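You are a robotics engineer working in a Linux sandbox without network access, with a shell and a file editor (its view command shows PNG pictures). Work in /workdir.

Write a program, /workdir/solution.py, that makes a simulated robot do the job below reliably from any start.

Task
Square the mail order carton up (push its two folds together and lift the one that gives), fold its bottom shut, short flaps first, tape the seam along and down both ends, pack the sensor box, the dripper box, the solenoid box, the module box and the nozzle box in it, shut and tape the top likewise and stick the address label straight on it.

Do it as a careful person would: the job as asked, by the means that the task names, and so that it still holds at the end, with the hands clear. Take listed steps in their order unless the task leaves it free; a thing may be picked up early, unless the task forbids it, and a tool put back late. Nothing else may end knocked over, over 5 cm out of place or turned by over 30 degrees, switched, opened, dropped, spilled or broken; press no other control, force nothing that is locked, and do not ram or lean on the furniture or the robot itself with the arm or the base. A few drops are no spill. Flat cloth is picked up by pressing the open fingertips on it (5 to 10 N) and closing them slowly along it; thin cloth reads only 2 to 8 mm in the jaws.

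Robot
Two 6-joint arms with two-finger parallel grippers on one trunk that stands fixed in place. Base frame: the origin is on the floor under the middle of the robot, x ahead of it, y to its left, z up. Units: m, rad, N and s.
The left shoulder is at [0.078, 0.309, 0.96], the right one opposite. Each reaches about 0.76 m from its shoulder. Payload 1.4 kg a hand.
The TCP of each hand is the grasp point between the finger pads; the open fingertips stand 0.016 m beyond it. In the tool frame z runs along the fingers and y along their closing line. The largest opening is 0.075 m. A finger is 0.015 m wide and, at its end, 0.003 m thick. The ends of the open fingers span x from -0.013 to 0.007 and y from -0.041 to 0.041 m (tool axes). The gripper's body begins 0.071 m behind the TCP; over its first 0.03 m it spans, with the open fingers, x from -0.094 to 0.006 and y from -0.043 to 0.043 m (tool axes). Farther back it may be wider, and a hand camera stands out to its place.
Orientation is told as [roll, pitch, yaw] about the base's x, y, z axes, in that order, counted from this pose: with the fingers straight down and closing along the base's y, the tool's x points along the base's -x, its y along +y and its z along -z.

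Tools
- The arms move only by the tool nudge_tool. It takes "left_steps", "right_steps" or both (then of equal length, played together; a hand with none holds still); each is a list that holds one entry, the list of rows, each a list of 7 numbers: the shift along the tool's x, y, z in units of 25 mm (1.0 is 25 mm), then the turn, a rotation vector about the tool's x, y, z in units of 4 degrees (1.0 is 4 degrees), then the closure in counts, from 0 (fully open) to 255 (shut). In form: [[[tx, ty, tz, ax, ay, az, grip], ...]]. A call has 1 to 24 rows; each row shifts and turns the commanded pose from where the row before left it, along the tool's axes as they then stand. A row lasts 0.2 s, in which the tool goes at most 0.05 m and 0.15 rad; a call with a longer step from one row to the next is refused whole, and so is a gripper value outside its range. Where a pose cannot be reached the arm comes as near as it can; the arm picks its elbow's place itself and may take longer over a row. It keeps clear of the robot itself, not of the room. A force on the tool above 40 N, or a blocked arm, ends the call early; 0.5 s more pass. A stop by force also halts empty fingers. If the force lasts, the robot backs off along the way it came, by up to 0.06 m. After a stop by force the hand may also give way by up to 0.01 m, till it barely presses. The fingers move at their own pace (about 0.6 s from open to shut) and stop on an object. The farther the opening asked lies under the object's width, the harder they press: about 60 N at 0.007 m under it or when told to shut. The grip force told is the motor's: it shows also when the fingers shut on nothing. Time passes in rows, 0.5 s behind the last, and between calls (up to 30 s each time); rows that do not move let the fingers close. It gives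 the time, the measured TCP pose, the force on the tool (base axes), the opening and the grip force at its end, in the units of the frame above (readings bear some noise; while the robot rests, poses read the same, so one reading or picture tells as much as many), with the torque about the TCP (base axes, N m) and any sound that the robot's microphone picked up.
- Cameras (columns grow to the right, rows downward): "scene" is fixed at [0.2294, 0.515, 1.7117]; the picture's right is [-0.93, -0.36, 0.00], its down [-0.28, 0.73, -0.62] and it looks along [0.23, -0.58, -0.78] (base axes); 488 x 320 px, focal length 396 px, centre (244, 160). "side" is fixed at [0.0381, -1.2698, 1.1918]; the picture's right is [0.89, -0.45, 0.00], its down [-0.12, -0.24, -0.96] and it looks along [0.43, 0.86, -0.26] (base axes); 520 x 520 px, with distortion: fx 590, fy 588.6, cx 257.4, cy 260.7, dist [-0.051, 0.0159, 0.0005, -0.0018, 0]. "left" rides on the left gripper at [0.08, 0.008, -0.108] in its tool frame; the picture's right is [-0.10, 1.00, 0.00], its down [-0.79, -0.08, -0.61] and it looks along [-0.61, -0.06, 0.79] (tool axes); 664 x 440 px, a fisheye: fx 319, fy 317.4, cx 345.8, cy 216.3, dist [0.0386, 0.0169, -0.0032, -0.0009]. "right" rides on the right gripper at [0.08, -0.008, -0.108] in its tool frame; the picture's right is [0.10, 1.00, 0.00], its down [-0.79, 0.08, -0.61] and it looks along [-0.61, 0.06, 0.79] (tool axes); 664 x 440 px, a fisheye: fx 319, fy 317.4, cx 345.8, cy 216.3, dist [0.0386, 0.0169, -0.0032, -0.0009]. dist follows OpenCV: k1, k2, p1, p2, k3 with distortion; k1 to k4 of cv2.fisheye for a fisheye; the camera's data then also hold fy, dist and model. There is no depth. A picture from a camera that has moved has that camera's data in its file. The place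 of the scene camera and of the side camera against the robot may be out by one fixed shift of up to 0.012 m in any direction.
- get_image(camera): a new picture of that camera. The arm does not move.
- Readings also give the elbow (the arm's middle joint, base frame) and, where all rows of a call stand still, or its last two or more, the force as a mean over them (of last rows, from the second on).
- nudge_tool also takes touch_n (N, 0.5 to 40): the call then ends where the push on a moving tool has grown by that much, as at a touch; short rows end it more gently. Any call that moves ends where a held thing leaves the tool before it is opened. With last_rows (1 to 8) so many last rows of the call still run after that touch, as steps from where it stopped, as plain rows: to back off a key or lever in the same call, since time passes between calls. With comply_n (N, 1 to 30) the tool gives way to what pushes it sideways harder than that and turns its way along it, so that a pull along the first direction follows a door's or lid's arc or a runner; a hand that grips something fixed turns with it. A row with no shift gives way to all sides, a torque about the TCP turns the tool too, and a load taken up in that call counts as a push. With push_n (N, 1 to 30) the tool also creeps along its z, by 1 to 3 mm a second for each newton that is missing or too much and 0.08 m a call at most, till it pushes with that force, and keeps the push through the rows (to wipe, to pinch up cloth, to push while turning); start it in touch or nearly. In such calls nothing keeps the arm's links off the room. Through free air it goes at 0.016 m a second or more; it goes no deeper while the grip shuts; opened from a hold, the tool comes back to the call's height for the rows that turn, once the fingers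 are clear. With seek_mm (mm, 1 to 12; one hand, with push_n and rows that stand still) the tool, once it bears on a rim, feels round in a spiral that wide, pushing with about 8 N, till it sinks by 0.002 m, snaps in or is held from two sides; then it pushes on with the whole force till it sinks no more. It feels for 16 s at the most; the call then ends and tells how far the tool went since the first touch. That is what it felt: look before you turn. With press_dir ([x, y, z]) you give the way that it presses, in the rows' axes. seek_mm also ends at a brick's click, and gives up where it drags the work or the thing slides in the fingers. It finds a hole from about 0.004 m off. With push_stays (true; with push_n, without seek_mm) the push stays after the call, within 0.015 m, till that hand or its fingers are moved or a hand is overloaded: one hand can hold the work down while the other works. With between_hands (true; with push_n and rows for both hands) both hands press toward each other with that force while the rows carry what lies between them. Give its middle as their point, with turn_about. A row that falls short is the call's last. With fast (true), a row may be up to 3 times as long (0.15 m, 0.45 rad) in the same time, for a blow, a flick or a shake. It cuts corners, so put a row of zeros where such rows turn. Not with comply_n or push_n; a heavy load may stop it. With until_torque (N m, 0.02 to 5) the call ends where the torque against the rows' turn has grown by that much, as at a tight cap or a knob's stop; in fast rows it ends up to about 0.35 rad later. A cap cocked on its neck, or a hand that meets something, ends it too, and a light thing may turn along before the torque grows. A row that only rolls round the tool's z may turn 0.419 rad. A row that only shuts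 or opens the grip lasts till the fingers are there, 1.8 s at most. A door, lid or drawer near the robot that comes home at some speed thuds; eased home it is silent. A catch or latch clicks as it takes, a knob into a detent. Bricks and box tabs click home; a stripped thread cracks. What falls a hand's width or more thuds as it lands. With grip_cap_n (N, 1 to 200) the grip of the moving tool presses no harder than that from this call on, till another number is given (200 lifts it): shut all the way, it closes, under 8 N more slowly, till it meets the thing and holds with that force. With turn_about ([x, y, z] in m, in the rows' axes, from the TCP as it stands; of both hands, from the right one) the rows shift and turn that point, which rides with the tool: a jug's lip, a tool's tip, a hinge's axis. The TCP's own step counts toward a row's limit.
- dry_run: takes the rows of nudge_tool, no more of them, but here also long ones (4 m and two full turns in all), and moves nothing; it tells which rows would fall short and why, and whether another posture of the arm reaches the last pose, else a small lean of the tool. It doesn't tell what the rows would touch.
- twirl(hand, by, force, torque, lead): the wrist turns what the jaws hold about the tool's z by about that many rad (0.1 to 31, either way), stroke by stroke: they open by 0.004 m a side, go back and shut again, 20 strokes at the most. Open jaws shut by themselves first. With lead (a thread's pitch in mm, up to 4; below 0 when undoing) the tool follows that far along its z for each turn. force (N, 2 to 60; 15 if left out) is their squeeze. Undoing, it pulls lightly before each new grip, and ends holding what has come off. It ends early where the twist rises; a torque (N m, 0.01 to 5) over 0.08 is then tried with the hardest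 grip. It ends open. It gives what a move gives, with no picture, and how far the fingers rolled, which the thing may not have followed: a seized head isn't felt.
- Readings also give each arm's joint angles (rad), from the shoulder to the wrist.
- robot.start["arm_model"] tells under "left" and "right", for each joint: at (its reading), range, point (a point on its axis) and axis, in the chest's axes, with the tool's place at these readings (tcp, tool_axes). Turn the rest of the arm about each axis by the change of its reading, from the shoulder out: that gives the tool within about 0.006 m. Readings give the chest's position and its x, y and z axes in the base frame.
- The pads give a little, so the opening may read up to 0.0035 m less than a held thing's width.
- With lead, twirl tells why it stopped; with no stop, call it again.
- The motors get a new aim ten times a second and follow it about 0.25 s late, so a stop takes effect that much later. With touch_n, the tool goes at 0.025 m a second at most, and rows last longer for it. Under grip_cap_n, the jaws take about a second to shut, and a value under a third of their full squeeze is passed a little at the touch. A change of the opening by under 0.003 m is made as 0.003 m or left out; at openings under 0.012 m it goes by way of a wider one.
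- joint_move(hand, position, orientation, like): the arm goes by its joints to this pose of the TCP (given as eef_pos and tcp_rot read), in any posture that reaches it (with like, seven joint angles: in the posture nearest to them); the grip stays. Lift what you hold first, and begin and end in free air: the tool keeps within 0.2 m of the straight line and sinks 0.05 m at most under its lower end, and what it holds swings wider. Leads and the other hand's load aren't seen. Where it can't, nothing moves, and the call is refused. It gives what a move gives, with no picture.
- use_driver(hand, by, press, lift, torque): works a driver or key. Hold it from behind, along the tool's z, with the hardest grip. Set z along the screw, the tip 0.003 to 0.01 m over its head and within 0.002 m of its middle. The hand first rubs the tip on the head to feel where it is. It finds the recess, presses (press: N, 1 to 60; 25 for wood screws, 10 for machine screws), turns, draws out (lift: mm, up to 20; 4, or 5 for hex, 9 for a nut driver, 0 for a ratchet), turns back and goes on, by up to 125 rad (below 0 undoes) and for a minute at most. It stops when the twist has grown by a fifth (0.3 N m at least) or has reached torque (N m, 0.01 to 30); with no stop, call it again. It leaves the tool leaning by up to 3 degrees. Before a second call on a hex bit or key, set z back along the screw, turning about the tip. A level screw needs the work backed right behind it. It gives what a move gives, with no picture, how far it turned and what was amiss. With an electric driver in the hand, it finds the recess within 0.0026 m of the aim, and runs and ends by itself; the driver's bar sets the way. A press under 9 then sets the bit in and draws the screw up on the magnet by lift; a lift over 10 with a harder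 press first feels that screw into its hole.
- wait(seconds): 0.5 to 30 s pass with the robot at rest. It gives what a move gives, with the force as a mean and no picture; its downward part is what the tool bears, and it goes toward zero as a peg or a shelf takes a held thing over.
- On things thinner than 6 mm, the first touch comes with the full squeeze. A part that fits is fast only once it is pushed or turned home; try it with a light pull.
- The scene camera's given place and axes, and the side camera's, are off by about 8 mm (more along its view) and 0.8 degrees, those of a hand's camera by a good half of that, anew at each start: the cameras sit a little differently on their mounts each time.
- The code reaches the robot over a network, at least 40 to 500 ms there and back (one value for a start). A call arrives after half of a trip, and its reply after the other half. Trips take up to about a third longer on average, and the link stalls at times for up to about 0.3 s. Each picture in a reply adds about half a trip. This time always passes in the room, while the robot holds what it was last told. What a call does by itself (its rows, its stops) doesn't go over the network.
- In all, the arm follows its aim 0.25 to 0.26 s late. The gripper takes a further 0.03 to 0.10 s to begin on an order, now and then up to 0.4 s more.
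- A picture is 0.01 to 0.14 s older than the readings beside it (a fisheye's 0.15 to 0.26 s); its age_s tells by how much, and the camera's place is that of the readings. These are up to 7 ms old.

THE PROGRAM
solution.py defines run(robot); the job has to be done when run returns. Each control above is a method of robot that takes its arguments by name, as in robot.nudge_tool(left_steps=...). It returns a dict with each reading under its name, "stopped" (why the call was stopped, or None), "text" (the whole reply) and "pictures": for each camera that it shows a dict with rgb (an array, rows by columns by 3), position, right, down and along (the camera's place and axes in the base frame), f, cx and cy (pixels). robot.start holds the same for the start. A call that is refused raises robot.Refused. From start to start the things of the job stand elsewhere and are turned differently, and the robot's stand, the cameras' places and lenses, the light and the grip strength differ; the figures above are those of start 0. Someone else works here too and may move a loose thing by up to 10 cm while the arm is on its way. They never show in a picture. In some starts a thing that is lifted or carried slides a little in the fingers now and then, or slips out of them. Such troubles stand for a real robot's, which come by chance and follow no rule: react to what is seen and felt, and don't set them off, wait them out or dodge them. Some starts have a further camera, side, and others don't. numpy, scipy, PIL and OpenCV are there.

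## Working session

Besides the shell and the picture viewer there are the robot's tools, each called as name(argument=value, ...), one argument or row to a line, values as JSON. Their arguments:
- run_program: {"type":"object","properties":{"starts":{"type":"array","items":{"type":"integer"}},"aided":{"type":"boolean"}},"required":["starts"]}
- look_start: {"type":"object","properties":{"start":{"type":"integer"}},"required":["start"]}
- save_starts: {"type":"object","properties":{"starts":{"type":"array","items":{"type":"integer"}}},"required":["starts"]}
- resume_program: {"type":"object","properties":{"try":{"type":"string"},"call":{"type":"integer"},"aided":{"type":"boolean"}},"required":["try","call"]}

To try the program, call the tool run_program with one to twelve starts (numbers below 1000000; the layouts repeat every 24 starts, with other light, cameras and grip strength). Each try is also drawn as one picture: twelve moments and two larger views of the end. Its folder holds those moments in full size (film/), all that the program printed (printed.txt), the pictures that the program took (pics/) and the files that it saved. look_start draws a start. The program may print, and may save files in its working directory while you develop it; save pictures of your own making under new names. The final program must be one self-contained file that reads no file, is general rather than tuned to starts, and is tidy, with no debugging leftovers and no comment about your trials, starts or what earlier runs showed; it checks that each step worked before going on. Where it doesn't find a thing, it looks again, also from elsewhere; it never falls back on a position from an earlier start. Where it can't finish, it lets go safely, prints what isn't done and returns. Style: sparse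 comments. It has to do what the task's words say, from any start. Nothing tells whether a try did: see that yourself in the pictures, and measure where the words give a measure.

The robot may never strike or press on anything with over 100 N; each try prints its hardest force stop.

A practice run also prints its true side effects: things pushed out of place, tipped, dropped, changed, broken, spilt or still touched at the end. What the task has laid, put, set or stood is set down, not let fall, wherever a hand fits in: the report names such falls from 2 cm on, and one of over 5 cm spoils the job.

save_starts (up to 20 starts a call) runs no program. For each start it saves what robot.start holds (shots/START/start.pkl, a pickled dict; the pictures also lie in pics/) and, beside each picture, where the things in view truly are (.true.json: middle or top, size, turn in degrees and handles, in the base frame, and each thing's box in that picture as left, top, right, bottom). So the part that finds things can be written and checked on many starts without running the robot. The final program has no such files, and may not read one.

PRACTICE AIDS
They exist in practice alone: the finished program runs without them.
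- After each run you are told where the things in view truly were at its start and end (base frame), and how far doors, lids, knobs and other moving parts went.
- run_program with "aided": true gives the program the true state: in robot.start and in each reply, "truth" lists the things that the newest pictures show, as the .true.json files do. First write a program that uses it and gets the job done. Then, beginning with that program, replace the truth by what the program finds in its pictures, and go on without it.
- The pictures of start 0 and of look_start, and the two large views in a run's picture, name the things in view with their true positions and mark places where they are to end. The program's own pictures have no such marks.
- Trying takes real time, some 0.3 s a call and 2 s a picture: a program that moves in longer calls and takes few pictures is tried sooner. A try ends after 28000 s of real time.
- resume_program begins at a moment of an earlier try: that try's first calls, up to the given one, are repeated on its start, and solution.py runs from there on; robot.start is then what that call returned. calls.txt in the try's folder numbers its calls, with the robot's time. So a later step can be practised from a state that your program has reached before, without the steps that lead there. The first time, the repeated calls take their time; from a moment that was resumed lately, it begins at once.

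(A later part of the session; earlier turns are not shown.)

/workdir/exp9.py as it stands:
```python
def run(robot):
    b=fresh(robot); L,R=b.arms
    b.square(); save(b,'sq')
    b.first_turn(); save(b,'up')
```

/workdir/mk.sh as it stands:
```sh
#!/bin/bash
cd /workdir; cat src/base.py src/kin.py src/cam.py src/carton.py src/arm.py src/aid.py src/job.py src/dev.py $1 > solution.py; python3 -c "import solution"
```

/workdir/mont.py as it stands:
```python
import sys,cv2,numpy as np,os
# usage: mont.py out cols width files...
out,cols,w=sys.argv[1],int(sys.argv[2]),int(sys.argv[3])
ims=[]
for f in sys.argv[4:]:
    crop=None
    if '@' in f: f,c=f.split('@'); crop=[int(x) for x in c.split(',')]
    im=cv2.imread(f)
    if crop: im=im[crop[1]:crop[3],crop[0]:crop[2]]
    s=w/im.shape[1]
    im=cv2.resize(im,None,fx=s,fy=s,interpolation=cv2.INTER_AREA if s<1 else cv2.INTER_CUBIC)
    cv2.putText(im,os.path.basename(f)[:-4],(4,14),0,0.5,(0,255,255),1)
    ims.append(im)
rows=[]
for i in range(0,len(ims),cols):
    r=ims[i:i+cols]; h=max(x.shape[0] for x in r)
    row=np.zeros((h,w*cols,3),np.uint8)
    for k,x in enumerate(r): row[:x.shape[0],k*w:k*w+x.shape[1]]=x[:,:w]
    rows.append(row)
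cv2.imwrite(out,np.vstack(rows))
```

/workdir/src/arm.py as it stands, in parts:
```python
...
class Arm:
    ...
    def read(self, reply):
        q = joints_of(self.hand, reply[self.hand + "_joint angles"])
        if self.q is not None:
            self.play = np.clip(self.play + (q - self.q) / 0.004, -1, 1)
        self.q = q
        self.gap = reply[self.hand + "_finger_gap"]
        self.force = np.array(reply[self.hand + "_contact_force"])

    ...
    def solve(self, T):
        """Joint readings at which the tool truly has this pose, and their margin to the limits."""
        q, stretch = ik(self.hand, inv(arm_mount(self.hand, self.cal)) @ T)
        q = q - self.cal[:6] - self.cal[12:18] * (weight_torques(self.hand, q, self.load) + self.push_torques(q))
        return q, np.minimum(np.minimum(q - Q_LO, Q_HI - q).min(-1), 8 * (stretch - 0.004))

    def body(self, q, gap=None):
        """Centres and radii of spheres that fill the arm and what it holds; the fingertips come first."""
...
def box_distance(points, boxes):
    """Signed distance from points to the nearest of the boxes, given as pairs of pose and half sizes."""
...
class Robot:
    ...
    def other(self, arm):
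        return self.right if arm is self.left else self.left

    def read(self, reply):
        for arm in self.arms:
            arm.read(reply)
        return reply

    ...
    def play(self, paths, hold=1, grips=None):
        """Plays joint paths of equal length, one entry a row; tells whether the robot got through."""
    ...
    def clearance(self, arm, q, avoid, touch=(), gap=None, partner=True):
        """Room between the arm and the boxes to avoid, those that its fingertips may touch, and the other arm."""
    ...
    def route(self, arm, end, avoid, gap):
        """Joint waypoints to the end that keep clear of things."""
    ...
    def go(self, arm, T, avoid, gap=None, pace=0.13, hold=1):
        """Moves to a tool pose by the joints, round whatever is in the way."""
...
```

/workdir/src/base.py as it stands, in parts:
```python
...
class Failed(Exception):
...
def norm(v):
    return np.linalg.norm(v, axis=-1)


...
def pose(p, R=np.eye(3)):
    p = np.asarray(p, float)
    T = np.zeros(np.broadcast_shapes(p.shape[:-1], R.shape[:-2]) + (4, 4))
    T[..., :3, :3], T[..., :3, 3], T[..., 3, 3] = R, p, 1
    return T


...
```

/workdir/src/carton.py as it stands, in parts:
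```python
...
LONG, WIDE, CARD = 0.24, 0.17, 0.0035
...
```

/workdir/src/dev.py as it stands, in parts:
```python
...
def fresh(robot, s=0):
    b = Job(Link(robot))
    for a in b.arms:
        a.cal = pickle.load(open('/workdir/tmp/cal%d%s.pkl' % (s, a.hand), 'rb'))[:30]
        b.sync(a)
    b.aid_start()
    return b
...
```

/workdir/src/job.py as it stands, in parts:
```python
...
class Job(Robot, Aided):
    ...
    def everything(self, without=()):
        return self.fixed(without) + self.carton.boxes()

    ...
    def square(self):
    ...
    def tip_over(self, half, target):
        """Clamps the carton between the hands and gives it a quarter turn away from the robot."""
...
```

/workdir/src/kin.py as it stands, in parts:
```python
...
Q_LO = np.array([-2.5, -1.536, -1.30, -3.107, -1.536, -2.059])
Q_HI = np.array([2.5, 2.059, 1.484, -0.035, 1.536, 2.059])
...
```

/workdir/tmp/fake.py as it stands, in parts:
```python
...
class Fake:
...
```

```bash
cd /workdir; cat src/arm.py
```

```text
# ---------------------------------------------------------------- arms
LAG = np.array([0.007, 0.020, 0.020, 0.020, 0.021, 0.016])
STIFF = np.array([80.0, 80.0, 80.0, 10.0, 10.0, 10.0])
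# calibration: joint zeros, camera mount, sag per N m, gear play, arm mount
CAL_MEAN = np.r_[np.zeros(12), 0, 0.0004, 0.0004, 0.008, 0.012, 0, -0.003, -0.001, -0.0006, -0.0013, -0.0017, -0.0015,
                 0, 0, -0.003, -0.002, -0.015, 0]
CAL_SIGMA = np.r_[0.008, 0.02, 0.025, 0.05, 0.035, 0.06, [0.003] * 3, [0.005] * 3, 1e-4, 0.0008, 0.001, 0.002, 0.003,
                  1e-4, [0.0007] * 6, [0.012] * 2, 0.005, 0.004, 0.008, 0.002]
# spheres (x, y, z, radius) that fill a finger, counted from its pad, and the rest of the hand
FINGER = np.array([[0, 0.002, 0.012, 0.004], [-0.003, 0.003, -0.002, 0.007], [-0.008, 0.006, -0.02, 0.011],
                   [-0.014, 0.008, -0.037, 0.014], [-0.009, 0.011, -0.055, 0.014], [-0.036, 0.008, -0.052, 0.015],
                   [-0.06, 0.006, -0.058, 0.012], [-0.084, 0.004, -0.061, 0.010]])
PALM = np.array([[x, y, -0.083, 0.02] for x in (-0.012, -0.044, -0.076) for y in (-0.026, 0.026)]
                + [[-0.044, 0, z, 0.033] for z in (-0.11, -0.14, -0.172)]
                + [[0.01, 0, -0.13, 0.01], [0.045, 0, -0.128, 0.01], [0.088, 0, -0.122, 0.02]])


def camera_mount(hand):
    s = SIDE[hand]
    along = unit([-0.609, -0.0595 * s, 0.791])
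    return pose([0.0797, 0.0083 * s, -0.108], frame(along, x=[-0.0975 * s, 0.9952, 0.0005]))


def load_torques(points, axes, at, force):
    return (np.cross(axes, at[..., None, :] - points) * force).sum(-1)


def weight_torques(hand, q, load=None):
    """Joint torques from the arm's own weight and from a held load (mass, place in the tool's frame)."""
    pts, axes, T = chain(hand, q)
    p1, p2, p3, p4 = np.moveaxis(pts, -2, 0)[1:5]
    parts = [(1, (p1 + p2) / 2, 1.0), (2, p2 * 0.55 + p3 * 0.45, 1.0), (3, (p3 + p4) / 2, 0.45), (4, p4, 0.4),
             (5, p4 + T[..., :3, 2] * 0.07, 0.65)]
    if load:
        parts.append((5, T[..., :3, 3] + T[..., :3, :3] @ load[1], load[0]))
    return sum(load_torques(pts, axes, p, -9.81 * m * EZ) * (np.arange(6) <= j) for j, p, m in parts)


def arm_mount(hand, cal):
    base = pose([0.06, 0.3 * SIDE[hand], 0.92])
    return base @ small(cal[24:30]) @ inv(base)


def true_pose(hand, cal, q, tau, play):
    return arm_mount(hand, cal) @ fk(hand, q + cal[:6] + cal[12:18] * tau + cal[18:24] * play)


class Arm:
    def __init__(self, hand):
        self.hand, self.side = hand, SIDE[hand]
        self.base = np.array([0.06, 0.3 * self.side, 0.96])
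        self.cal = CAL_MEAN.copy()
        self.grip, self.gap = 0.0, 0.075
        self.load = self.push = self.held = None
        self.point = TIP * EZ
        self.q = self.q_cmd = self.goal = None
        self.play, self.lead = np.zeros(6), np.zeros(6)
        self.force = np.zeros(3)

    def read(self, reply):
        q = joints_of(self.hand, reply[self.hand + "_joint angles"])
        if self.q is not None:
            self.play = np.clip(self.play + (q - self.q) / 0.004, -1, 1)
        self.q = q
        self.gap = reply[self.hand + "_finger_gap"]
        self.force = np.array(reply[self.hand + "_contact_force"])

    def state(self):
        return self.q, weight_torques(self.hand, self.q, self.load) + self.push_torques(self.q), self.play

    def push_torques(self, q):
        if self.push is None:
            return 0.0
        pts, axes, T = chain(self.hand, q)
        return load_torques(pts, axes, T[..., :3, 3] + T[..., :3, :3] @ self.point, -self.push)

    def at(self, q):
        return true_pose(self.hand, self.cal, q, weight_torques(self.hand, q, self.load), 0.0)

    @property
    def T(self):
        return true_pose(self.hand, self.cal, *self.state())

    @property
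    def tip(self):
        return apply(self.T, TIP * EZ)

    @property
    def mount(self):
        return camera_mount(self.hand) @ small(self.cal[6:12])

    def heading(self, p):
        return math.atan2(p[1] - self.base[1], p[0] - self.base[0])

    def solve(self, T):
        """Joint readings at which the tool truly has this pose, and their margin to the limits."""
        q, stretch = ik(self.hand, inv(arm_mount(self.hand, self.cal)) @ T)
        q = q - self.cal[:6] - self.cal[12:18] * (weight_torques(self.hand, q, self.load) + self.push_torques(q))
        return q, np.minimum(np.minimum(q - Q_LO, Q_HI - q).min(-1), 8 * (stretch - 0.004))

    def body(self, q, gap=None):
        """Centres and radii of spheres that fill the arm and what it holds; the fingertips come first."""
        pts, axes, T = chain(self.hand, q + self.cal[:6])
        finger = FINGER + [0, (self.gap if gap is None else gap) / 2, 0, 0]
        local = [np.stack([finger, finger * [1, -1, 1, 1]], 1).reshape(-1, 4), PALM]
        local = np.vstack(local + ([] if self.held is None else [self.held]))
        p1, p2, p3, p4 = np.moveaxis(pts, -2, 0)[1:5]
        knee = p2 + FORE_UP * unit(np.cross(p3 - p2, axes[..., 1, :]))
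        links = [(p4 - 0.062 * axes[..., 4, :], 0.042), (p3, 0.046), (p2, 0.056), (knee, 0.046)]
        links += [(p3 + (knee - p3) * t, 0.032) for t in (0.2, 0.4, 0.6, 0.8)]
        links += [(p1 + (p2 - p1) * t, 0.045) for t in (0.25, 0.5, 0.75)]
        centres = np.concatenate([local[:, :3] @ np.swapaxes(T[..., :3, :3], -1, -2) + T[..., None, :3, 3],
                                  np.stack([p for p, _ in links], -2)], -2)
        return apply(arm_mount(self.hand, self.cal), centres), np.r_[local[:, 3], [r for _, r in links]]

    def commands(self, qs):
        """Motor aims that lead the wanted joint path by the friction's lag and by the give under load and push."""
        qs = np.array(qs)
        give = (weight_torques(self.hand, qs, self.load) - weight_torques(self.hand, qs) + self.push_torques(qs)) / STIFF
        leads, here = [], self.q
        for q in qs:
            moves = np.abs(q - here) > 0.003
            self.lead = np.where(moves, np.sign(q - here) * LAG, self.lead)
            here = np.where(moves, q, here)
            leads.append(self.lead)
        return np.clip(qs + leads - give, Q_LO + 0.005, Q_HI - 0.005)


def box_distance(points, boxes):
    """Signed distance from points to the nearest of the boxes, given as pairs of pose and half sizes."""
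    best = np.full(points.shape[:-1], 1.0)
    for T, half in boxes:
        d = np.abs((points - T[:3, 3]) @ T[:3, :3]) - half
        best = np.minimum(best, norm(np.maximum(d, 0)) + np.minimum(d.max(-1), 0))
    return best


class Robot:
    """Moves both arms along paths of true tool poses."""

    def __init__(self, link):
        self.link = link
        self.left, self.right = Arm("left"), Arm("right")
        self.arms = (self.left, self.right)
        self.rng = np.random.default_rng(0)
        self.read(link.start)

    def other(self, arm):
        return self.right if arm is self.left else self.left

    def read(self, reply):
        for arm in self.arms:
            arm.read(reply)
        return reply

    def sync(self, arm):
        T = fk(arm.hand, np.clip(arm.q, Q_LO + 0.01, Q_HI - 0.01))
        angles = Rot.from_matrix(T[:3, :3] @ DOWN).as_euler("xyz")
        self.read(self.link.joint_move(hand=arm.hand, position=T[:3, 3].tolist(), orientation=angles.tolist()))
        arm.q_cmd, arm.goal = ik(arm.hand, T)[0], arm.T

    def play(self, paths, hold=1, grips=None):
        """Plays joint paths of equal length, one entry a row; tells whether the robot got through."""
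        aims = {arm: np.vstack([arm.q_cmd, arm.commands(qs)]) for arm, qs in paths.items()}
        count = len(next(iter(aims.values())))
        parts = np.ones(count - 1)
        for arm, qs in aims.items():
            T = fk(arm.hand, qs)
            D = inv(T[:-1]) @ T[1:]
            parts = np.maximum(parts, np.ceil(np.maximum(norm(D[:, :3, 3]) / 0.044, norm(logr(D[:, :3, :3])) / 0.13)))
        at = np.r_[np.concatenate([i + np.arange(n) / n for i, n in enumerate(parts)]), [count - 1] * (hold + 1)]
        rows = {}
        for arm, qs in aims.items():
            aims[arm] = np.array([np.interp(at, np.arange(count), joint) for joint in qs.T]).T
            T = fk(arm.hand, aims[arm])
            D = inv(T[:-1]) @ T[1:]
            if grips and arm in grips:
                arm.grip = float(np.clip(255 * (1 - grips[arm] / 0.075), 0, 255))
            rows[arm] = np.c_[D[:, :3, 3] / 0.025, logr(D[:, :3, :3]) / (4 * D2R), np.full(len(D), arm.grip)]
        for k in range(0, len(at) - 1, 24):
            reply = self.read(self.link.nudge_tool(**{a.hand + "_steps": [rows[a][k:k + 24].tolist()] for a in rows}))
            for arm in rows:
                arm.q_cmd = aims[arm][k + 1:k + 25][-1]
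            if reply["stopped"] or "short" in reply["text"]:
                print("stopped:", reply["text"].split("time_s")[0].strip())
                for arm in rows:
                    self.sync(arm)
                return False
        return True

    def follow(self, ways, speed=0.12, hold=1, grips=None):
        """Moves through tool poses on straight lines; two hands go through their lists in step."""
        ways = {arm: [arm.goal, *np.reshape(w, (-1, 4, 4))] for arm, w in ways.items()}
        poses = {arm: [] for arm in ways}
        for i in range(1, max(len(w) for w in ways.values())):
            legs = {arm: (w[min(i, len(w)) - 1], w[min(i, len(w) - 1)]) for arm, w in ways.items()}
            n = max(1, *(math.ceil(max(d, a / 4) / speed / 0.2 - 0.1) for d, a in (apart(*g) for g in legs.values())))
            for arm, (A, B) in legs.items():
                poses[arm] += [between(A, B, (k + 1) / n) for k in range(n)]
        paths = {}
        for arm, w in poses.items():
            paths[arm], margin = arm.solve(np.array(w))
            if margin.min() < -0.2:
                raise Failed("a pose is out of the %s arm's reach" % arm.hand)
            if margin.min() < 0: print('   reach', arm.hand, margin.min().round(2), paths[arm][margin.argmin()])  #dev
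        for arm, w in ways.items():
            arm.goal = w[-1]
        return self.play(paths, hold, grips)

    def settle(self, *arms, hold=2):
        """Takes up what is left between the tools and their goals."""
        return self.play({arm: [arm.solve(arm.goal)[0]] for arm in arms}, hold)

    def jaws(self, gaps, **options):
        for arm, gap in gaps.items():
            arm.grip = float(np.clip(255 * (1 - gap / 0.075), 0, 255))
        self.read(self.link.nudge_tool(**{a.hand + "_steps": [[[0.0] * 6 + [a.grip]] * 2] for a in gaps}, **options))

    def clearance(self, arm, q, avoid, touch=(), gap=None, partner=True):
        """Room between the arm and the boxes to avoid, those that its fingertips may touch, and the other arm."""
        centres, radii = arm.body(q, gap)
        room = (box_distance(centres, avoid) - radii).min(-1)
        room = np.minimum(room, (box_distance(centres[..., 4:, :], touch) - radii[4:]).min(-1) + 0.006)
        if partner is not False:
            other = self.other(arm)
            far, size = other.body(other.q if partner is True else partner)
            d = (centres ** 2).sum(-1)[..., None] + (far ** 2).sum(-1) - 2 * centres @ far.T
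            room = np.minimum(room, (np.sqrt(np.maximum(d, 0)) - size - radii[:, None]).min((-1, -2)) - 0.01)
        return room

    def rate(self, arm, options, avoid, touch=(), gap=None, partner=True, keep=600, cost=0.0):
        """Scores rows of tool poses by their worst joint margin and room; 1 is ample, below 0 won't do."""
        q, margin = arm.solve(options)
        score = np.minimum(margin.min(-1) / 0.2, 1)
        best = np.argsort(cost - score)[:keep]
        best = best[score[best] > -0.5]
        room = np.full(len(score), -9.0)
        room[best] = self.clearance(arm, q[best], avoid, touch, gap, partner).min(-1) / 0.015
        return np.where(score > -0.5, np.minimum(score, room), score - 9)

    def choose(self, arm, options, avoid, touch=(), gap=None, partner=True, cost=0.0, what="a move"):
        score = self.rate(arm, options, avoid, touch, gap, partner, cost=cost)
        k = np.argmax(score - cost - 10 * (score < -0.3))
        if score[k] < 0.6: print('   tight', what, arm.hand, score[k].round(2), arm.solve(options[k])[1].min().round(2))  #dev
        if score[k] < -0.3:
            raise Failed("the %s arm has no posture for %s" % (arm.hand, what))
        return k

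    def route(self, arm, end, avoid, gap):
        """Joint waypoints to the end that keep clear of things."""
        ends = np.array([arm.q, end])
        own = self.clearance(arm, ends, avoid, gap=gap)

        def worst(a, b):
            qs = a + (b - a) * np.linspace(0, 1, 3 + int(np.abs(b - a).max() / 0.05))[:, None]
            near = np.abs(qs[:, None] - ends).max(-1)
            need = np.minimum(0.025, (np.minimum(own, 0.025) - 0.003 + 0.05 * near).min(-1))
            return (self.clearance(arm, qs, avoid, gap=gap) - need).min()

        if worst(*ends) >= 0:
            return [end]
        sides = []
        for q in ends:
            T = arm.at(q)
            shifts = [-T[:3, 2] * back + EZ * up for back in (0, 0.04, 0.09, 0.15) for up in (0, 0.05, 0.11, 0.18)]
            near, margin = arm.solve(pose(shifts) @ T)
            spread = self.rng.normal(size=(70, 6)) * [0.3, 0.4, 0.4, 0.4, 0.3, 0.3] + [0, -0.3, 0, 0, 0, 0]
            near = np.clip(np.vstack([near[margin > 0.03], q + spread]), Q_LO + 0.12, Q_HI - 0.12)
            near = near[self.clearance(arm, near, avoid, gap=gap) > 0.025]
            near = near[np.argsort(np.abs(near - q).max(-1))]
            sides.append([q] + list(itertools.islice((v for v in near if worst(q, v) >= 0), 16)))
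        pairs = sorted(itertools.product(*sides), key=lambda p: np.abs(np.diff([ends[0], *p, end], axis=0)).max(-1).sum())
        for a, b in pairs[1:]:
            if worst(a, b) >= 0:
                return [a, b, end]
        raise Failed("the %s arm finds no free way" % arm.hand)

    def go(self, arm, T, avoid, gap=None, pace=0.13, hold=1):
        """Moves to a tool pose by the joints, round whatever is in the way."""
        end = np.clip(arm.solve(T)[0], Q_LO + 0.02, Q_HI - 0.02)
        path = [arm.q]
        for q in self.route(arm, end, avoid, max(arm.gap, gap or 0)):
            n = math.ceil(np.abs(q - path[-1]).max() / pace)
            path += list(np.linspace(path[-1], q, n + 1)[1:])
        arm.goal = T
        return self.play({arm: path[1:] or [end]}, hold, None if gap is None else {arm: gap})
```

```bash
cd /workdir; cat src/aid.py src/job.py src/dev.py tmp/fake.py tmp/t.py tmp/lib.py
```

```text
class Aided:
    """true state in place of pictures"""
    def aid_start(self):
        T = self.link.truth
        c = T['carton']
        self.carton = Carton(pose([*c['centre'][:2], TABLE + CARD / 2], rz((c['yaw'] + 90) * D2R)))
        self.edge = 0.345
        self.things = {}
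        for n, t in T.items():
            if n.endswith(' box'):
                self.things[n] = (pose(t['centre'], rz(t['yaw'] * D2R)), np.array(t['size']) / 2)
        l = T['address label']; P = pose(l['centre'], rz((l['yaw'] + 90) * D2R))
        self.things['feeder'] = (P @ pose([0.015, 0, -0.0375]), np.array([0.072, 0.06, 0.0375]))
        self.gun = pose([0.564, -0.616, 0.769], rz(10 * D2R))
        self.things['board'] = (pose([0.93, -0.3, 0.9]), np.array([0.08, 0.26, 0.2]))
    def see_carton(self, tag='', cams=('scene', 'side')):
        seen = {}
        for cam in cams:
            r = self.link.get_image(camera=cam)
            if tag: cv2.imwrite('%s_%s.png' % (tag, cam), r['pictures'][cam]['rgb'][..., ::-1])
            seen.update({t['name'].replace('mail order ', ''): t for t in r['truth']})
        c = self.carton
        for n, t in seen.items():
            w = n.split()
            if w[0] != 'carton' or 'now' not in t: continue
            if w[2] == 'wall': c.shear = (180 - t['now'] if w[1] == 'back' else t['now']) * D2R
            else: c.flaps[int(w[2] == 'top'), WALLS.index(w[1])] = t['now'] * D2R
        idx, P = [0], [seen['carton']['centre']]
        for n, t in seen.items():
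            w = n.split()
            if w[0] == 'carton' and 'now' in t:
                idx.append(WALLS.index(w[1]) + {'wall': 0, 'bottom': 4, 'top': 8}[w[2]]); P.append(t['centre'])
        loc = c.but(T=np.eye(4)).plates()[0][idx, :3, 3]; P = np.array(P)
        R = Rot.align_vectors(P - P.mean(0), loc - loc.mean(0))[0].as_matrix()
        c.T = pose(P.mean(0) - R @ loc.mean(0), R)
        m = c.middle
        print('[%d] %s mid %s X %s Y %s shear %.0f flaps %s %s' % (self.link.n, tag, m[:3, 3], m[:3, 0].round(2), m[:3, 1].round(2), c.shear / D2R, *(c.flaps / D2R).round().astype(int)))
        return c


# ---------------------------------------------------------------- the job
GUN_PARTS = [([0.04, 0.007, 0], [0.052, 0.052, 0.029]), ([-0.09, -0.017, 0], [0.064, 0.012, 0.017]),
             ([0.125, -0.038, 0], [0.03, 0.025, 0.027])]


class Job(Robot, Aided):
    def fixed(self, without=()):
        """Boxes that stand for all on the table but the carton."""
        boxes = [(pose([self.edge + 0.5, -0.1, TABLE - 0.03]), np.array([0.5, 1.0, 0.03]))]
        if "gun" not in without:
            boxes += [(self.gun @ pose(p), np.array(half)) for p, half in GUN_PARTS]
        return boxes + [box for name, box in self.things.items() if name not in without]

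    def everything(self, without=()):
        return self.fixed(without) + self.carton.boxes()

    def reach(self, arm, T, gap=None, without=(), hold=1):
        return self.go(arm, T, self.everything(without), gap, hold=hold)

    def square(self):
        L, R, c = self.left, self.right, self.carton
        C, yaw = c.T, math.atan2(c.T[1, 0], c.T[0, 0])
        table, *rest = self.fixed()
        rim = np.array([-HIGH_LONG - FLAP, -0.025, CARD / 2])
        tips = apply(C, rim + [[-0.035, 0, 0.05], [-0.02, 0, 0.016], [0.010, 0, 0]])
        heading, lean, roll = grid(np.arange(-60, 21, 10), np.arange(35, 66, 5), np.arange(-120, 121, 15)) * D2R
        A = aimed(yaw + heading, lean, roll)
        options = tip_pose(tips, A[:, None])
        opened = [box for a in (40, 90, 125) for box in c.but(shear=a * D2R).boxes(without=(0, 4, 8, 9, 10, 11))]
        pin = options[self.choose(L, options, rest, [table] + opened, 0, False, what="holding the lower layer",
                                  cost=np.abs(A[:, 2, 0]) + 0.3 * np.abs(heading) + np.abs(lean - 0.95))]

        def on_wall(angle, radius, off):
            a = angle * D2R
            return apply(C, [-0.02, -LONG / 2 - radius * math.cos(a) - off * math.sin(a),
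                             CARD / 2 + radius * math.sin(a) - off * math.cos(a)])

        tips = [on_wall(2, 0.19, -0.05), on_wall(2, 0.188, 0.006), on_wall(2, 0.166, 0.008), on_wall(12, 0.164, 0.008),
                on_wall(25, 0.163, 0.009), on_wall(40, 0.158, 0.009), on_wall(55, 0.148, 0.007)]
        tips += [on_wall(a, 0.13, CARD) for a in (70, 85, 100, 113, 124, 108, 92)]
        heading, lean, roll = grid(np.arange(30, 101, 10), np.arange(30, 66, 5), np.arange(-120, 121, 15)) * D2R
        options = tip_pose(tips, aimed(yaw + heading, lean, roll)[:, None])
        arc = options[self.choose(R, options, rest, [table], 0, L.solve(pin[-1])[0], what="lifting the fold",
                                  cost=np.abs(np.sin(heading) * np.sin(lean) - 0.8))]
        self.reach(L, pin[0], 0)
        self.reach(R, arc[0], 0)
        self.follow({L: pin[1], R: arc[1]}, 0.06)
        self.follow({L: pin[2]}, 0.03)
        L.push = -9.0 * EZ
        self.settle(L)
        self.follow({R: arc[2:5]}, 0.04)
        self.see_carton('lifted')
        self.follow({R: arc[5:]}, 0.08, hold=2)
        self.see_carton('square')
        L.push = None
        self.follow({L: pin[::-1]}, 0.08)

    def clamp_poses(self, arm, frames, half, avoid):
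        """Tool poses that keep two fingertips on a side wall as the carton goes through these frames."""
        t = np.linspace(0, 1, len(frames))
        leans = np.arange(15, 56, 10)
        inward, about, a0, a1, a2 = grid((1, -1), np.arange(0, 41, 5) * D2R, *[leans * D2R] * 3)
        lean = np.outer(a0, np.maximum(1 - 2 * t, 0)) + np.outer(a1, 1 - np.abs(2 * t - 1)) + np.outer(a2, np.maximum(2 * t - 1, 0))
        normal, along = -arm.side * EY, ry(about)[:, None, :, 0]
        fingers = normal * np.cos(lean)[..., None] + along * np.sin(lean)[..., None]
        options = frames @ tip_pose([0, arm.side * half, 0], frame(fingers, x=inward[:, None, None] * normal))
        steep = lean.max(1) > np.where(inward > 0, 56, 36) * D2R
        cost = 20 * steep + 0.3 * (np.abs(a1 - a0) + np.abs(a2 - a1))
        return options[self.choose(arm, options, avoid, (), 0.06, False, cost, "turning the carton")]

    def tip_over(self, half, target):
        """Clamps the carton between the hands and gives it a quarter turn away from the robot."""
        c = self.carton
        M = c.middle
        across = M[:3, np.abs(M[1, :3]).argmax()]
        yaw = wrap(math.atan2(across[1], across[0]) - math.pi / 2, math.pi)
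        start = pose(M[:3, 3], rz(yaw))
        corners = np.vstack([apply(inv(start) @ P, h * grid(*[(-1, 1)] * 3).T) for P, h in c.but(shear=math.pi / 2).boxes()])
        frames = []
        for t, angle, lift in ((0, 0, 0), (0.1, 0, 0.015), (0.4, 12, 0.012), (0.7, 28, 0.012), (0.9, 45, 0.012), (1, 62, 0.012),
                               (1, 78, 0.012), (1, 90, 0.015), (1, 90, -0.002)):
            A = rz(yaw * (1 - t)) @ ry(angle * D2R)
            frames.append(pose([*(M[:2, 3] * (1 - t) + np.array(target) * t), TABLE + lift - (corners @ A[2]).min()], A))
        frames = np.array(frames)
        ways = {arm: self.clamp_poses(arm, frames, half, self.fixed()) for arm in self.arms}
        side = {arm: frames[:, :3, 1] * arm.side for arm in self.arms}
        return frames, ways, side

    def first_turn(self):
        L, R = self.arms
        frames, ways, side = self.tip_over(LONG / 2 + CARD, (0.45, -0.17))
        self.reach(L, pose(side[L][0] * 0.04) @ ways[L][0], 0.06)
        self.follow({L: pose(side[L][0] * 0.006) @ ways[L][0], R: pose(side[R][0] * 0.006) @ ways[R][0]}, 0.07, grips={R: 0.06})
        self.see_carton('before')
        self.clamped(frames, ways, side)

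    def clamped(self, frames, ways, side, force=7.0):
        for arm in self.arms:
            arm.push = -force * side[arm][0]
        self.follow({arm: ways[arm][0] for arm in self.arms}, 0.03, hold=2)
        self.see_carton('clamped')
        self.follow({arm: ways[arm][1:5] for arm in self.arms}, 0.08)
        self.see_carton('half')
        for arm in self.arms:
            arm.push = -force * side[arm][-1]
        self.follow({arm: ways[arm][5:-1] for arm in self.arms}, 0.08)
        self.see_carton('over')
        self.follow({arm: ways[arm][-1] for arm in self.arms}, 0.03, hold=2)
        self.see_carton('down')
        for arm in self.arms:
            arm.push = None
        self.follow({arm: pose(side[arm][-1] * 0.035) @ ways[arm][-1] for arm in self.arms}, 0.06)
        self.see_carton('free')


import pickle, os, time
np.set_printoptions(precision=3, suppress=True, linewidth=200)
class Link:
    def __init__(self, robot, n=0):
        self.robot, self.n, self.start, self.Refused = robot, n, robot.start, robot.Refused
        self.truth = {}; self.log = []
        self.note(robot.start)
    def note(self, r):
        for t in r.get('truth', []) or []:
            self.truth[t['name'].replace('mail order ', '')] = t
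    def __getattr__(self, name):
        def call(**kw):
            r = getattr(self.robot, name)(**kw)
            self.n += 1; self.note(r); self.last = r
            for line in r['text'].split('\n'):
                if 'heard' in line or 'sound' in line: print('   [%d] %s' % (self.n, line))
            return r
        return call

def save(b, name):
    d = {k: v for k, v in b.__dict__.items() if k != 'link'}
    pickle.dump((b.link.n, pack(d), b.link.truth), open('ck_%s.pkl' % name, 'wb'))
    print('checkpoint', name, 'call', b.link.n)
def pack(d):
    import io
    class P(pickle.Pickler):
        def reducer_override(self, o):
            if type(o).__name__ in ('Arm', 'Carton', 'View'): return (dict, ([('_cls', type(o).__name__)] + list(o.__dict__.items()),))
            return NotImplemented
    f = io.BytesIO(); P(f).dump(d); return f.getvalue()
def unpack(o, memo):
    if isinstance(o, dict) and '_cls' in o:
        if id(o) not in memo:
            x = memo[id(o)] = object.__new__(globals()[o['_cls']]); x.__dict__.update({k: unpack(v, memo) for k, v in o.items() if k != '_cls'})
        return memo[id(o)]
    if isinstance(o, dict): return {k: unpack(v, memo) for k, v in o.items()}
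    if isinstance(o, (list, tuple)): return type(o)(unpack(v, memo) for v in o)
    return o
def load(robot, run, name):
    import glob
    n, d, truth = pickle.load(open(glob.glob('/workdir/runs/%03d_*/ck_%s.pkl' % (run, name))[0], 'rb'))
    b = Job.__new__(Job); b.__dict__.update(unpack(pickle.loads(d), {}))
    b.link = Link(robot, n); b.link.truth = {**truth, **b.link.truth}
    return b
def fresh(robot, s=0):
    b = Job(Link(robot))
    for a in b.arms:
        a.cal = pickle.load(open('/workdir/tmp/cal%d%s.pkl' % (s, a.hand), 'rb'))[:30]
        b.sync(a)
    b.aid_start()
    return b
def pics(b,tag,cams=('side',)):
    for c in cams:
        r=b.link.get_image(camera=c); cv2.imwrite('%s_%s.png'%(tag,c),r['pictures'][c]['rgb'][...,::-1])
def errs(b):
    for a in b.arms:
        print('     ', a.hand[0], 'err mm', ((a.T - a.goal)[:3, 3] * 1e3).round(0), 'deg', (logr(a.T[:3, :3] @ a.goal[:3, :3].T) / D2R).round(0), 'F', a.force, 'gap', a.gap)
# offline stand-in: ideal arms, truth follows the program's own belief
exec(open('/workdir/solution.py').read())
class Fake:
    class Refused(Exception): pass
    def __init__(self,s=0):
        self.start=pickle.load(open(f'/workdir/shots/{s}/start.pkl','rb'))
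        self.start['truth']=sum((json.load(open(f))['things'] for f in glob.glob(f'/workdir/shots/{s}/pics/*.true.json')),[])
        self.q={h:joints_of(h,self.start[h+'_joint angles']) for h in SIDE}; self.gap={h:0.075 for h in SIDE}; self.rows=0
    def reply(self):
        r={'stopped':None,'text':''}
        for h,q in self.q.items():
            s=-SIDE[h]; r[h+'_joint angles']=[s*q[0],q[1],0,q[2]+math.pi/2,q[3]+math.pi/2,s*q[4]+math.pi/2,s*q[5]]
            r[h+'_finger_gap']=self.gap[h]; r[h+'_contact_force']=[0,0,0]
        return r
    def joint_move(self,**k): return self.reply()
    def wait(self,**k): return self.reply()
    def nudge_tool(self,**k):
        for h in SIDE:
            if h+'_steps' in k:
                T=fk(h,self.q[h])
                for r in k[h+'_steps'][0]: T=T@pose(np.array(r[:3])*0.025,rotv(np.array(r[3:6])*4*D2R)); self.gap[h]=0.075*(1-r[6]/255)
                self.q[h]=ik(h,T)[0]; n=len(k[h+'_steps'][0])
        self.rows+=n
        return self.reply()
import json,glob
exec(open('/workdir/tmp/fake.py').read())
def see(self,tag='',cams=()):
    if tag=='square': self.carton.shear=math.pi/2
Job.see_carton=see
os.chdir('/workdir/tmp'); t=time.time(); f=Fake(); run(f); print(time.time()-t,f.rows)
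import sys,pickle,json,glob,os
for f in ('base','kin','cam','carton','arm','aid','job','dev'): exec(open('/workdir/src/%s.py'%f).read())
def pic_of(path):
    d=json.load(open(path[:-4]+'.json')); d['rgb']=cv2.imread(path)[...,::-1].copy(); return d
def hand_view(path,hand,s=0):
    v=View(pic_of(path)); a=Arm(hand); a.cal=pickle.load(open('/workdir/tmp/cal%d%s.pkl'%(s,hand),'rb'))[:30]
    q,_=ik(hand,v.T@inv(camera_mount(hand))); v.T=a.at(q)@a.mount; return v
```

```bash
cd /workdir; python3 mont.py tmp/m.png 2 760 start0/pics/000_scene.png start0/pics/000_side.png start0/pics/000_left.png start0/pics/000_right.png; cat > tmp/t2.py <<'E'
exec(open('/workdir/tmp/fake.py').read())
def see(self,tag='',cams=()):
    if tag=='square': self.carton.shear=math.pi/2
Job.see_carton=see
os.chdir('/workdir/tmp'); f=Fake(); b=fresh(f); L,R=b.arms
b.square()
frames, ways, side = b.tip_over(LONG / 2 + CARD, (0.45, -0.17))
T=pose(side[L][0] * 0.04) @ ways[L][0]
print(T, L.solve(T), L.q)
av=b.everything()
for q in (L.q, L.solve(T)[0]):
    c,r=L.body(q,0.06)
    for i,bx in enumerate(av):
        d=box_distance(c,[bx])-r
        if d.min()<0.03: print(i,d.min().round(3),d.argmin())
    print('cl',b.clearance(L,q,av,gap=0.06), b.clearance(L,q,[],gap=0.06))
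print(ways[R][0], R.T)
E
python3 tmp/t2.py
```

```text
[[ 0.791  0.259  0.554  0.521]
 [ 0.574  0.    -0.819 -0.018]
 [-0.212  0.966 -0.148  0.831]
 [ 0.     0.     0.     1.   ]] (array([-0.584,  0.945,  0.533, -2.953,  0.401,  1.486]), np.float64(0.15412379743518123)) [-1.333  1.122 -0.433 -1.401 -0.748  0.915]
cl 0.03411216966075108 0.03576903712670182
5 0.026 11
cl 0.02577802611574645 0.2712483121979228
[[-0.704  0.087  0.704  0.519]
 [ 0.707  0.     0.707 -0.33 ]
 [ 0.062  0.996 -0.062  0.829]
 [ 0.     0.     0.     1.   ]] [[-0.805 -0.29   0.517  0.502]
 [ 0.141  0.753  0.642 -0.324]
 [-0.576  0.59  -0.566  0.881]
 [ 0.     0.     0.     1.   ]]
```

View /workdir/tmp/m.png

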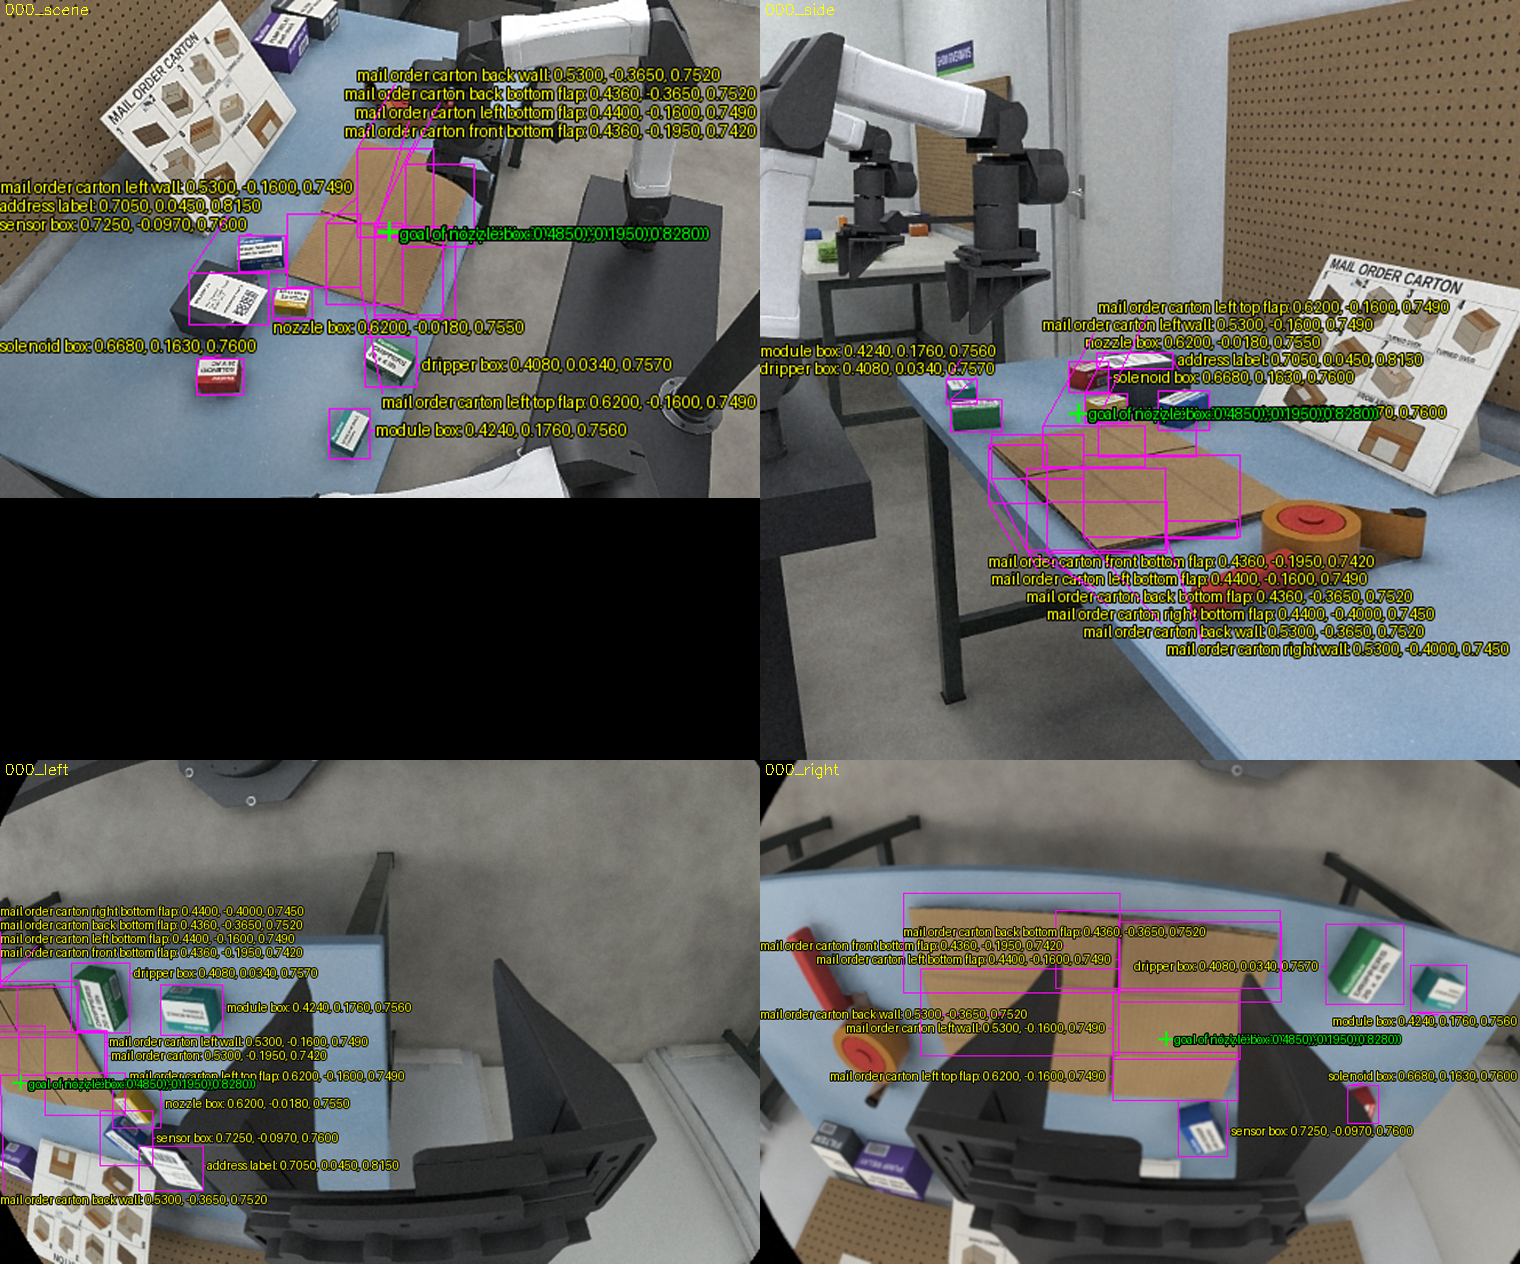

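```bash
cd /workdir; python3 - <<'E'
s=open('src/arm.py').read()
a=s.index('    def route(self'); b=s.index('    def go(self')
new='''    def route(self, arm, end, avoid, gap):
        """Joint waypoints to the end that keep clear of things, from two trees grown toward each other."""
        ends = np.array([arm.q, end])
        own = self.clearance(arm, ends, avoid, gap=gap)

        def advance(a, b):
            qs = a + (b - a) * np.linspace(0, 1, 3 + int(np.abs(b - a).max() / 0.05))[:, None]
            near = np.abs(qs[:, None] - ends).max(-1)
            need = np.minimum(room, (np.minimum(own, room) - 0.003 + 0.04 * near).min(-1))
            blocked = np.flatnonzero(self.clearance(arm, qs, avoid, gap=gap) < need)
            return (b, True) if not len(blocked) else (qs[max(0, blocked[0] - 2)], False)

        def extend(tree, q):
            parent = min(tree, key=lambda node: norm(node[-1] - q))
            q, arrived = advance(parent[-1], q)
            if arrived or norm(q - parent[-1]) > 0.05:
                tree.append(parent + [q])
                return tree[-1], arrived
            return parent, False

        for room in (0.025, 0.016, 0.009):
            if advance(*ends)[1]:
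                return [end]
            trees = [[[q]] for q in ends]
            for i in range(300):
                side = i % 2
                q = between_joints(ends[side], ends[1 - side], self.rng.random() ** 2)
                q = q + self.rng.normal(size=6) * [0.3, 0.4, 0.4, 0.4, 0.3, 0.3] + [0, -0.3, 0, 0, 0, 0]
                first = extend(trees[side], np.clip(q, Q_LO + 0.1, Q_HI - 0.1))[0]
                second, met = extend(trees[1 - side], first[-1])
                if met:
                    path = (first + second[-2::-1])[::1 - 2 * side]
                    for _ in range(40):
                        (j, s), (k, t) = (divmod(x, 1) for x in np.sort(self.rng.random(2)) * (len(path) - 1))
                        j, k = int(j), int(k)
                        a, b = between_joints(*path[j:j + 2], s), between_joints(*path[k:k + 2], t)
                        if k > j and advance(a, b)[1]:
                            path = path[:j + 1] + [a, b] + path[k + 1:]
                    return path[1:]
        raise Failed("the %s arm finds no free way" % arm.hand)

'''
s=s[:a]+new+s[b:]
s=s.replace('''        path = [arm.q]
        for q in self.route(arm, end, avoid, max(arm.gap, gap or 0)):
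            n = math.ceil(np.abs(q - path[-1]).max() / pace)
            path += list(np.linspace(path[-1], q, n + 1)[1:])
        arm.goal = T
        return self.play({arm: path[1:] or [end]}, hold, None if gap is None else {arm: gap})''','''        path = np.array([arm.q] + self.route(arm, end, avoid, max(arm.gap, gap or 0)))
        length = np.r_[0, np.cumsum(np.abs(np.diff(path, axis=0)).max(-1) + 1e-6)]
        at = np.linspace(0, length[-1], math.ceil(length[-1] / pace) + 1)[1:]
        arm.goal = T
        return self.play({arm: np.array([np.interp(at, length, joint) for joint in path.T]).T}, hold,
                         None if gap is None else {arm: gap})''')
s=s.replace('''def box_distance(points, boxes):''','''def between_joints(a, b, t):
    return a + (b - a) * t


def box_distance(points, boxes):''')
open('src/arm.py','w').write(s)
E
./mk.sh exp9.py; python3 tmp/t.py
```

```text
checkpoint sq call 12
checkpoint up call 20
1.4548346996307373 241
```

run_program(
  starts=[0],
  aided=true,
)

```text
start 0: the program crashed; ended at 34 s after 16 calls; force stops 0; side effects: none; picture: runs/014_start0/film.png
truly, at the start (base frame, m): mail order carton middle [0.53, -0.195, 0.742], turned -90.0 degrees; sensor box middle [0.725, -0.097, 0.76], turned -152.0 degrees; mail order carton inside top [0.485, -0.195, 0.828], turned -90.0 degrees; dripper box middle [0.408, 0.034, 0.757], turned 169.0 degrees; solenoid box middle [0.668, 0.163, 0.76], turned 23.0 degrees; module box middle [0.424, 0.176, 0.756], turned -95.0 degrees; nozzle box middle [0.62, -0.018, 0.755], turned 13.0 degrees; address label middle [0.705, 0.045, 0.815], turned -90.0 degrees; mail order carton front bottom flap middle [0.436, -0.195, 0.742], turned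 to 0.0 degrees (shut 90.0, open 0.0); mail order carton left bottom flap middle [0.44, -0.16, 0.749], turned to 0.0 degrees (shut 90.0, open 0.0); mail order carton back bottom flap middle [0.436, -0.365, 0.752], turned to 0.0 degrees (shut 90.0, open 0.0); mail order carton left wall middle [0.53, -0.16, 0.749], turned to 2.0 degrees (shut 90.0, open 0.0); mail order carton right bottom flap middle [0.44, -0.4, 0.745], turned to -0.0 degrees (shut 90.0, open 0.0); mail order carton back wall middle [0.53, -0.365, 0.752], turned to 178.0 degrees (shut 90.0, open 0.0); mail order carton right wall middle [0.53, -0.4, 0.745], turned to 2.0 degrees (shut 90.0, open 0.0); mail order carton left top flap middle [0.62, -0.16, 0.749], turned to 0.0 degrees (shut 90.0, open 0.0)
truly, at the end (base frame, m): mail order carton middle [0.538, -0.181, 0.742], turned -91.0 degrees; sensor box middle [0.726, -0.097, 0.76], turned -152.0 degrees; mail order carton inside top [0.493, -0.18, 0.829], turned -91.0 degrees; dripper box middle [0.408, 0.034, 0.757], turned 169.0 degrees; solenoid box middle [0.668, 0.163, 0.76], turned 23.0 degrees; module box middle [0.424, 0.176, 0.756], turned -95.0 degrees; nozzle box middle [0.62, -0.018, 0.755], turned 13.0 degrees; address label middle [0.705, 0.045, 0.815], turned -90.0 degrees; mail order carton front bottom flap middle [0.444, -0.179, 0.742], turned to -0.0 degrees (shut 90.0, open 0.0); mail order carton left bottom flap middle [0.449, -0.144, 0.748], turned to 0.4 degrees (shut 90.0, open 0.0); mail order carton back wall middle [0.533, -0.351, 0.752], turned to 178.0 degrees (shut 90.0, open 0.0); mail order carton back bottom flap middle [0.44, -0.348, 0.752], turned to 0.0 degrees (shut 90.0, open 0.0); mail order carton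 right wall middle [0.533, -0.386, 0.745], turned to 2.0 degrees (shut 90.0, open 0.0); mail order carton right bottom flap middle [0.443, -0.384, 0.745], turned to -0.0 degrees (shut 90.0, open 0.0); mail order carton back top flap middle [0.627, -0.353, 0.752], turned to 0.0 degrees (shut 90.0, open 0.0); mail order carton right top flap middle [0.623, -0.388, 0.745], turned to -0.0 degrees (shut 90.0, open 0.0)
truly, parts that move: mail order carton front bottom flap turns from 90 (shut) to 0 (open) degrees: 0 at the start, 0 to 0 on the way, -0 at the end; mail order carton left bottom flap turns from 90 (shut) to 0 (open) degrees: 0 at the start, 0 to 0.4 on the way, 0.4 at the end; mail order carton back bottom flap turns from 90 (shut) to 0 (open) degrees: 0 at the start, 0 to 0 on the way, 0 at the end; mail order carton left wall turns from 90 (shut) to 0 (open) degrees: 2 at the start, 2 to 2 on the way, 2 at the end; mail order carton right bottom flap turns from 90 (shut) to 0 (open) degrees: -0 at the start, -0 to -0 on the way, -0 at the end; mail order carton back wall turns from 90 (shut) to 0 (open) degrees: 178 at the start, 178 to 178 on the way, 178 at the end; mail order carton right wall turns from 90 (shut) to 0 (open) degrees: 2 at the start, 2 to 2 on the way, 2 at the end; mail order carton left top flap turns from 90 (shut) to 0 (open) degrees: 0 at the start, 0 to 0 on the way, 0 at the end
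[11] lifted mid [ 0.535 -0.266  0.747] X [ 1.   -0.02 -0.  ] Y [ 0.02  1.   -0.  ] shear 2 flaps [0 0 0 0] [0 0 0 0]
[15] square mid [ 0.535 -0.266  0.747] X [ 1.   -0.02  0.  ] Y [ 0.02  1.   -0.  ] shear 2 flaps [0 0 0 0] [0 0 0 0]
checkpoint sq call 16
   tight turning the carton left -1.08 0.04
Traceback (most recent call last):
  File "solution.py", line 850, in run
    b.first_turn(); save(b,'up')
    ~~~~~~~~~~~~^^
  File "solution.py", line 765, in first_turn
    frames, ways, side = self.tip_over(LONG / 2 + CARD, (0.45, -0.17))
                         ~~~~~~~~~~~~~^^^^^^^^^^^^^^^^^^^^^^^^^^^^^^^^
  File "solution.py", line 759, in tip_over
    ways = {arm: self.clamp_poses(arm, frames, half, self.fixed()) for arm in self.arms}
                 ~~~~~~~~~~~~~~~~^^^^^^^^^^^^^^^^^^^^^^^^^^^^^^^^^
  File "solution.py", line 743, in clamp_poses
    return options[self.choose(arm, options, avoid, (), 0.06, False, cost, "turning the carton")]
                   ~~~~~~~~~~~^^^^^^^^^^^^^^^^^^^^^^^^^^^^^^^^^^^^^^^^^^^^^^^^^^^^^^^^^^^^^^^^^^
  File "solution.py", line 580, in choose
    raise Failed("the %s arm has no posture for %s" % (arm.hand, what))
<run_path>.Failed: the left arm has no posture for turning the carton
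```

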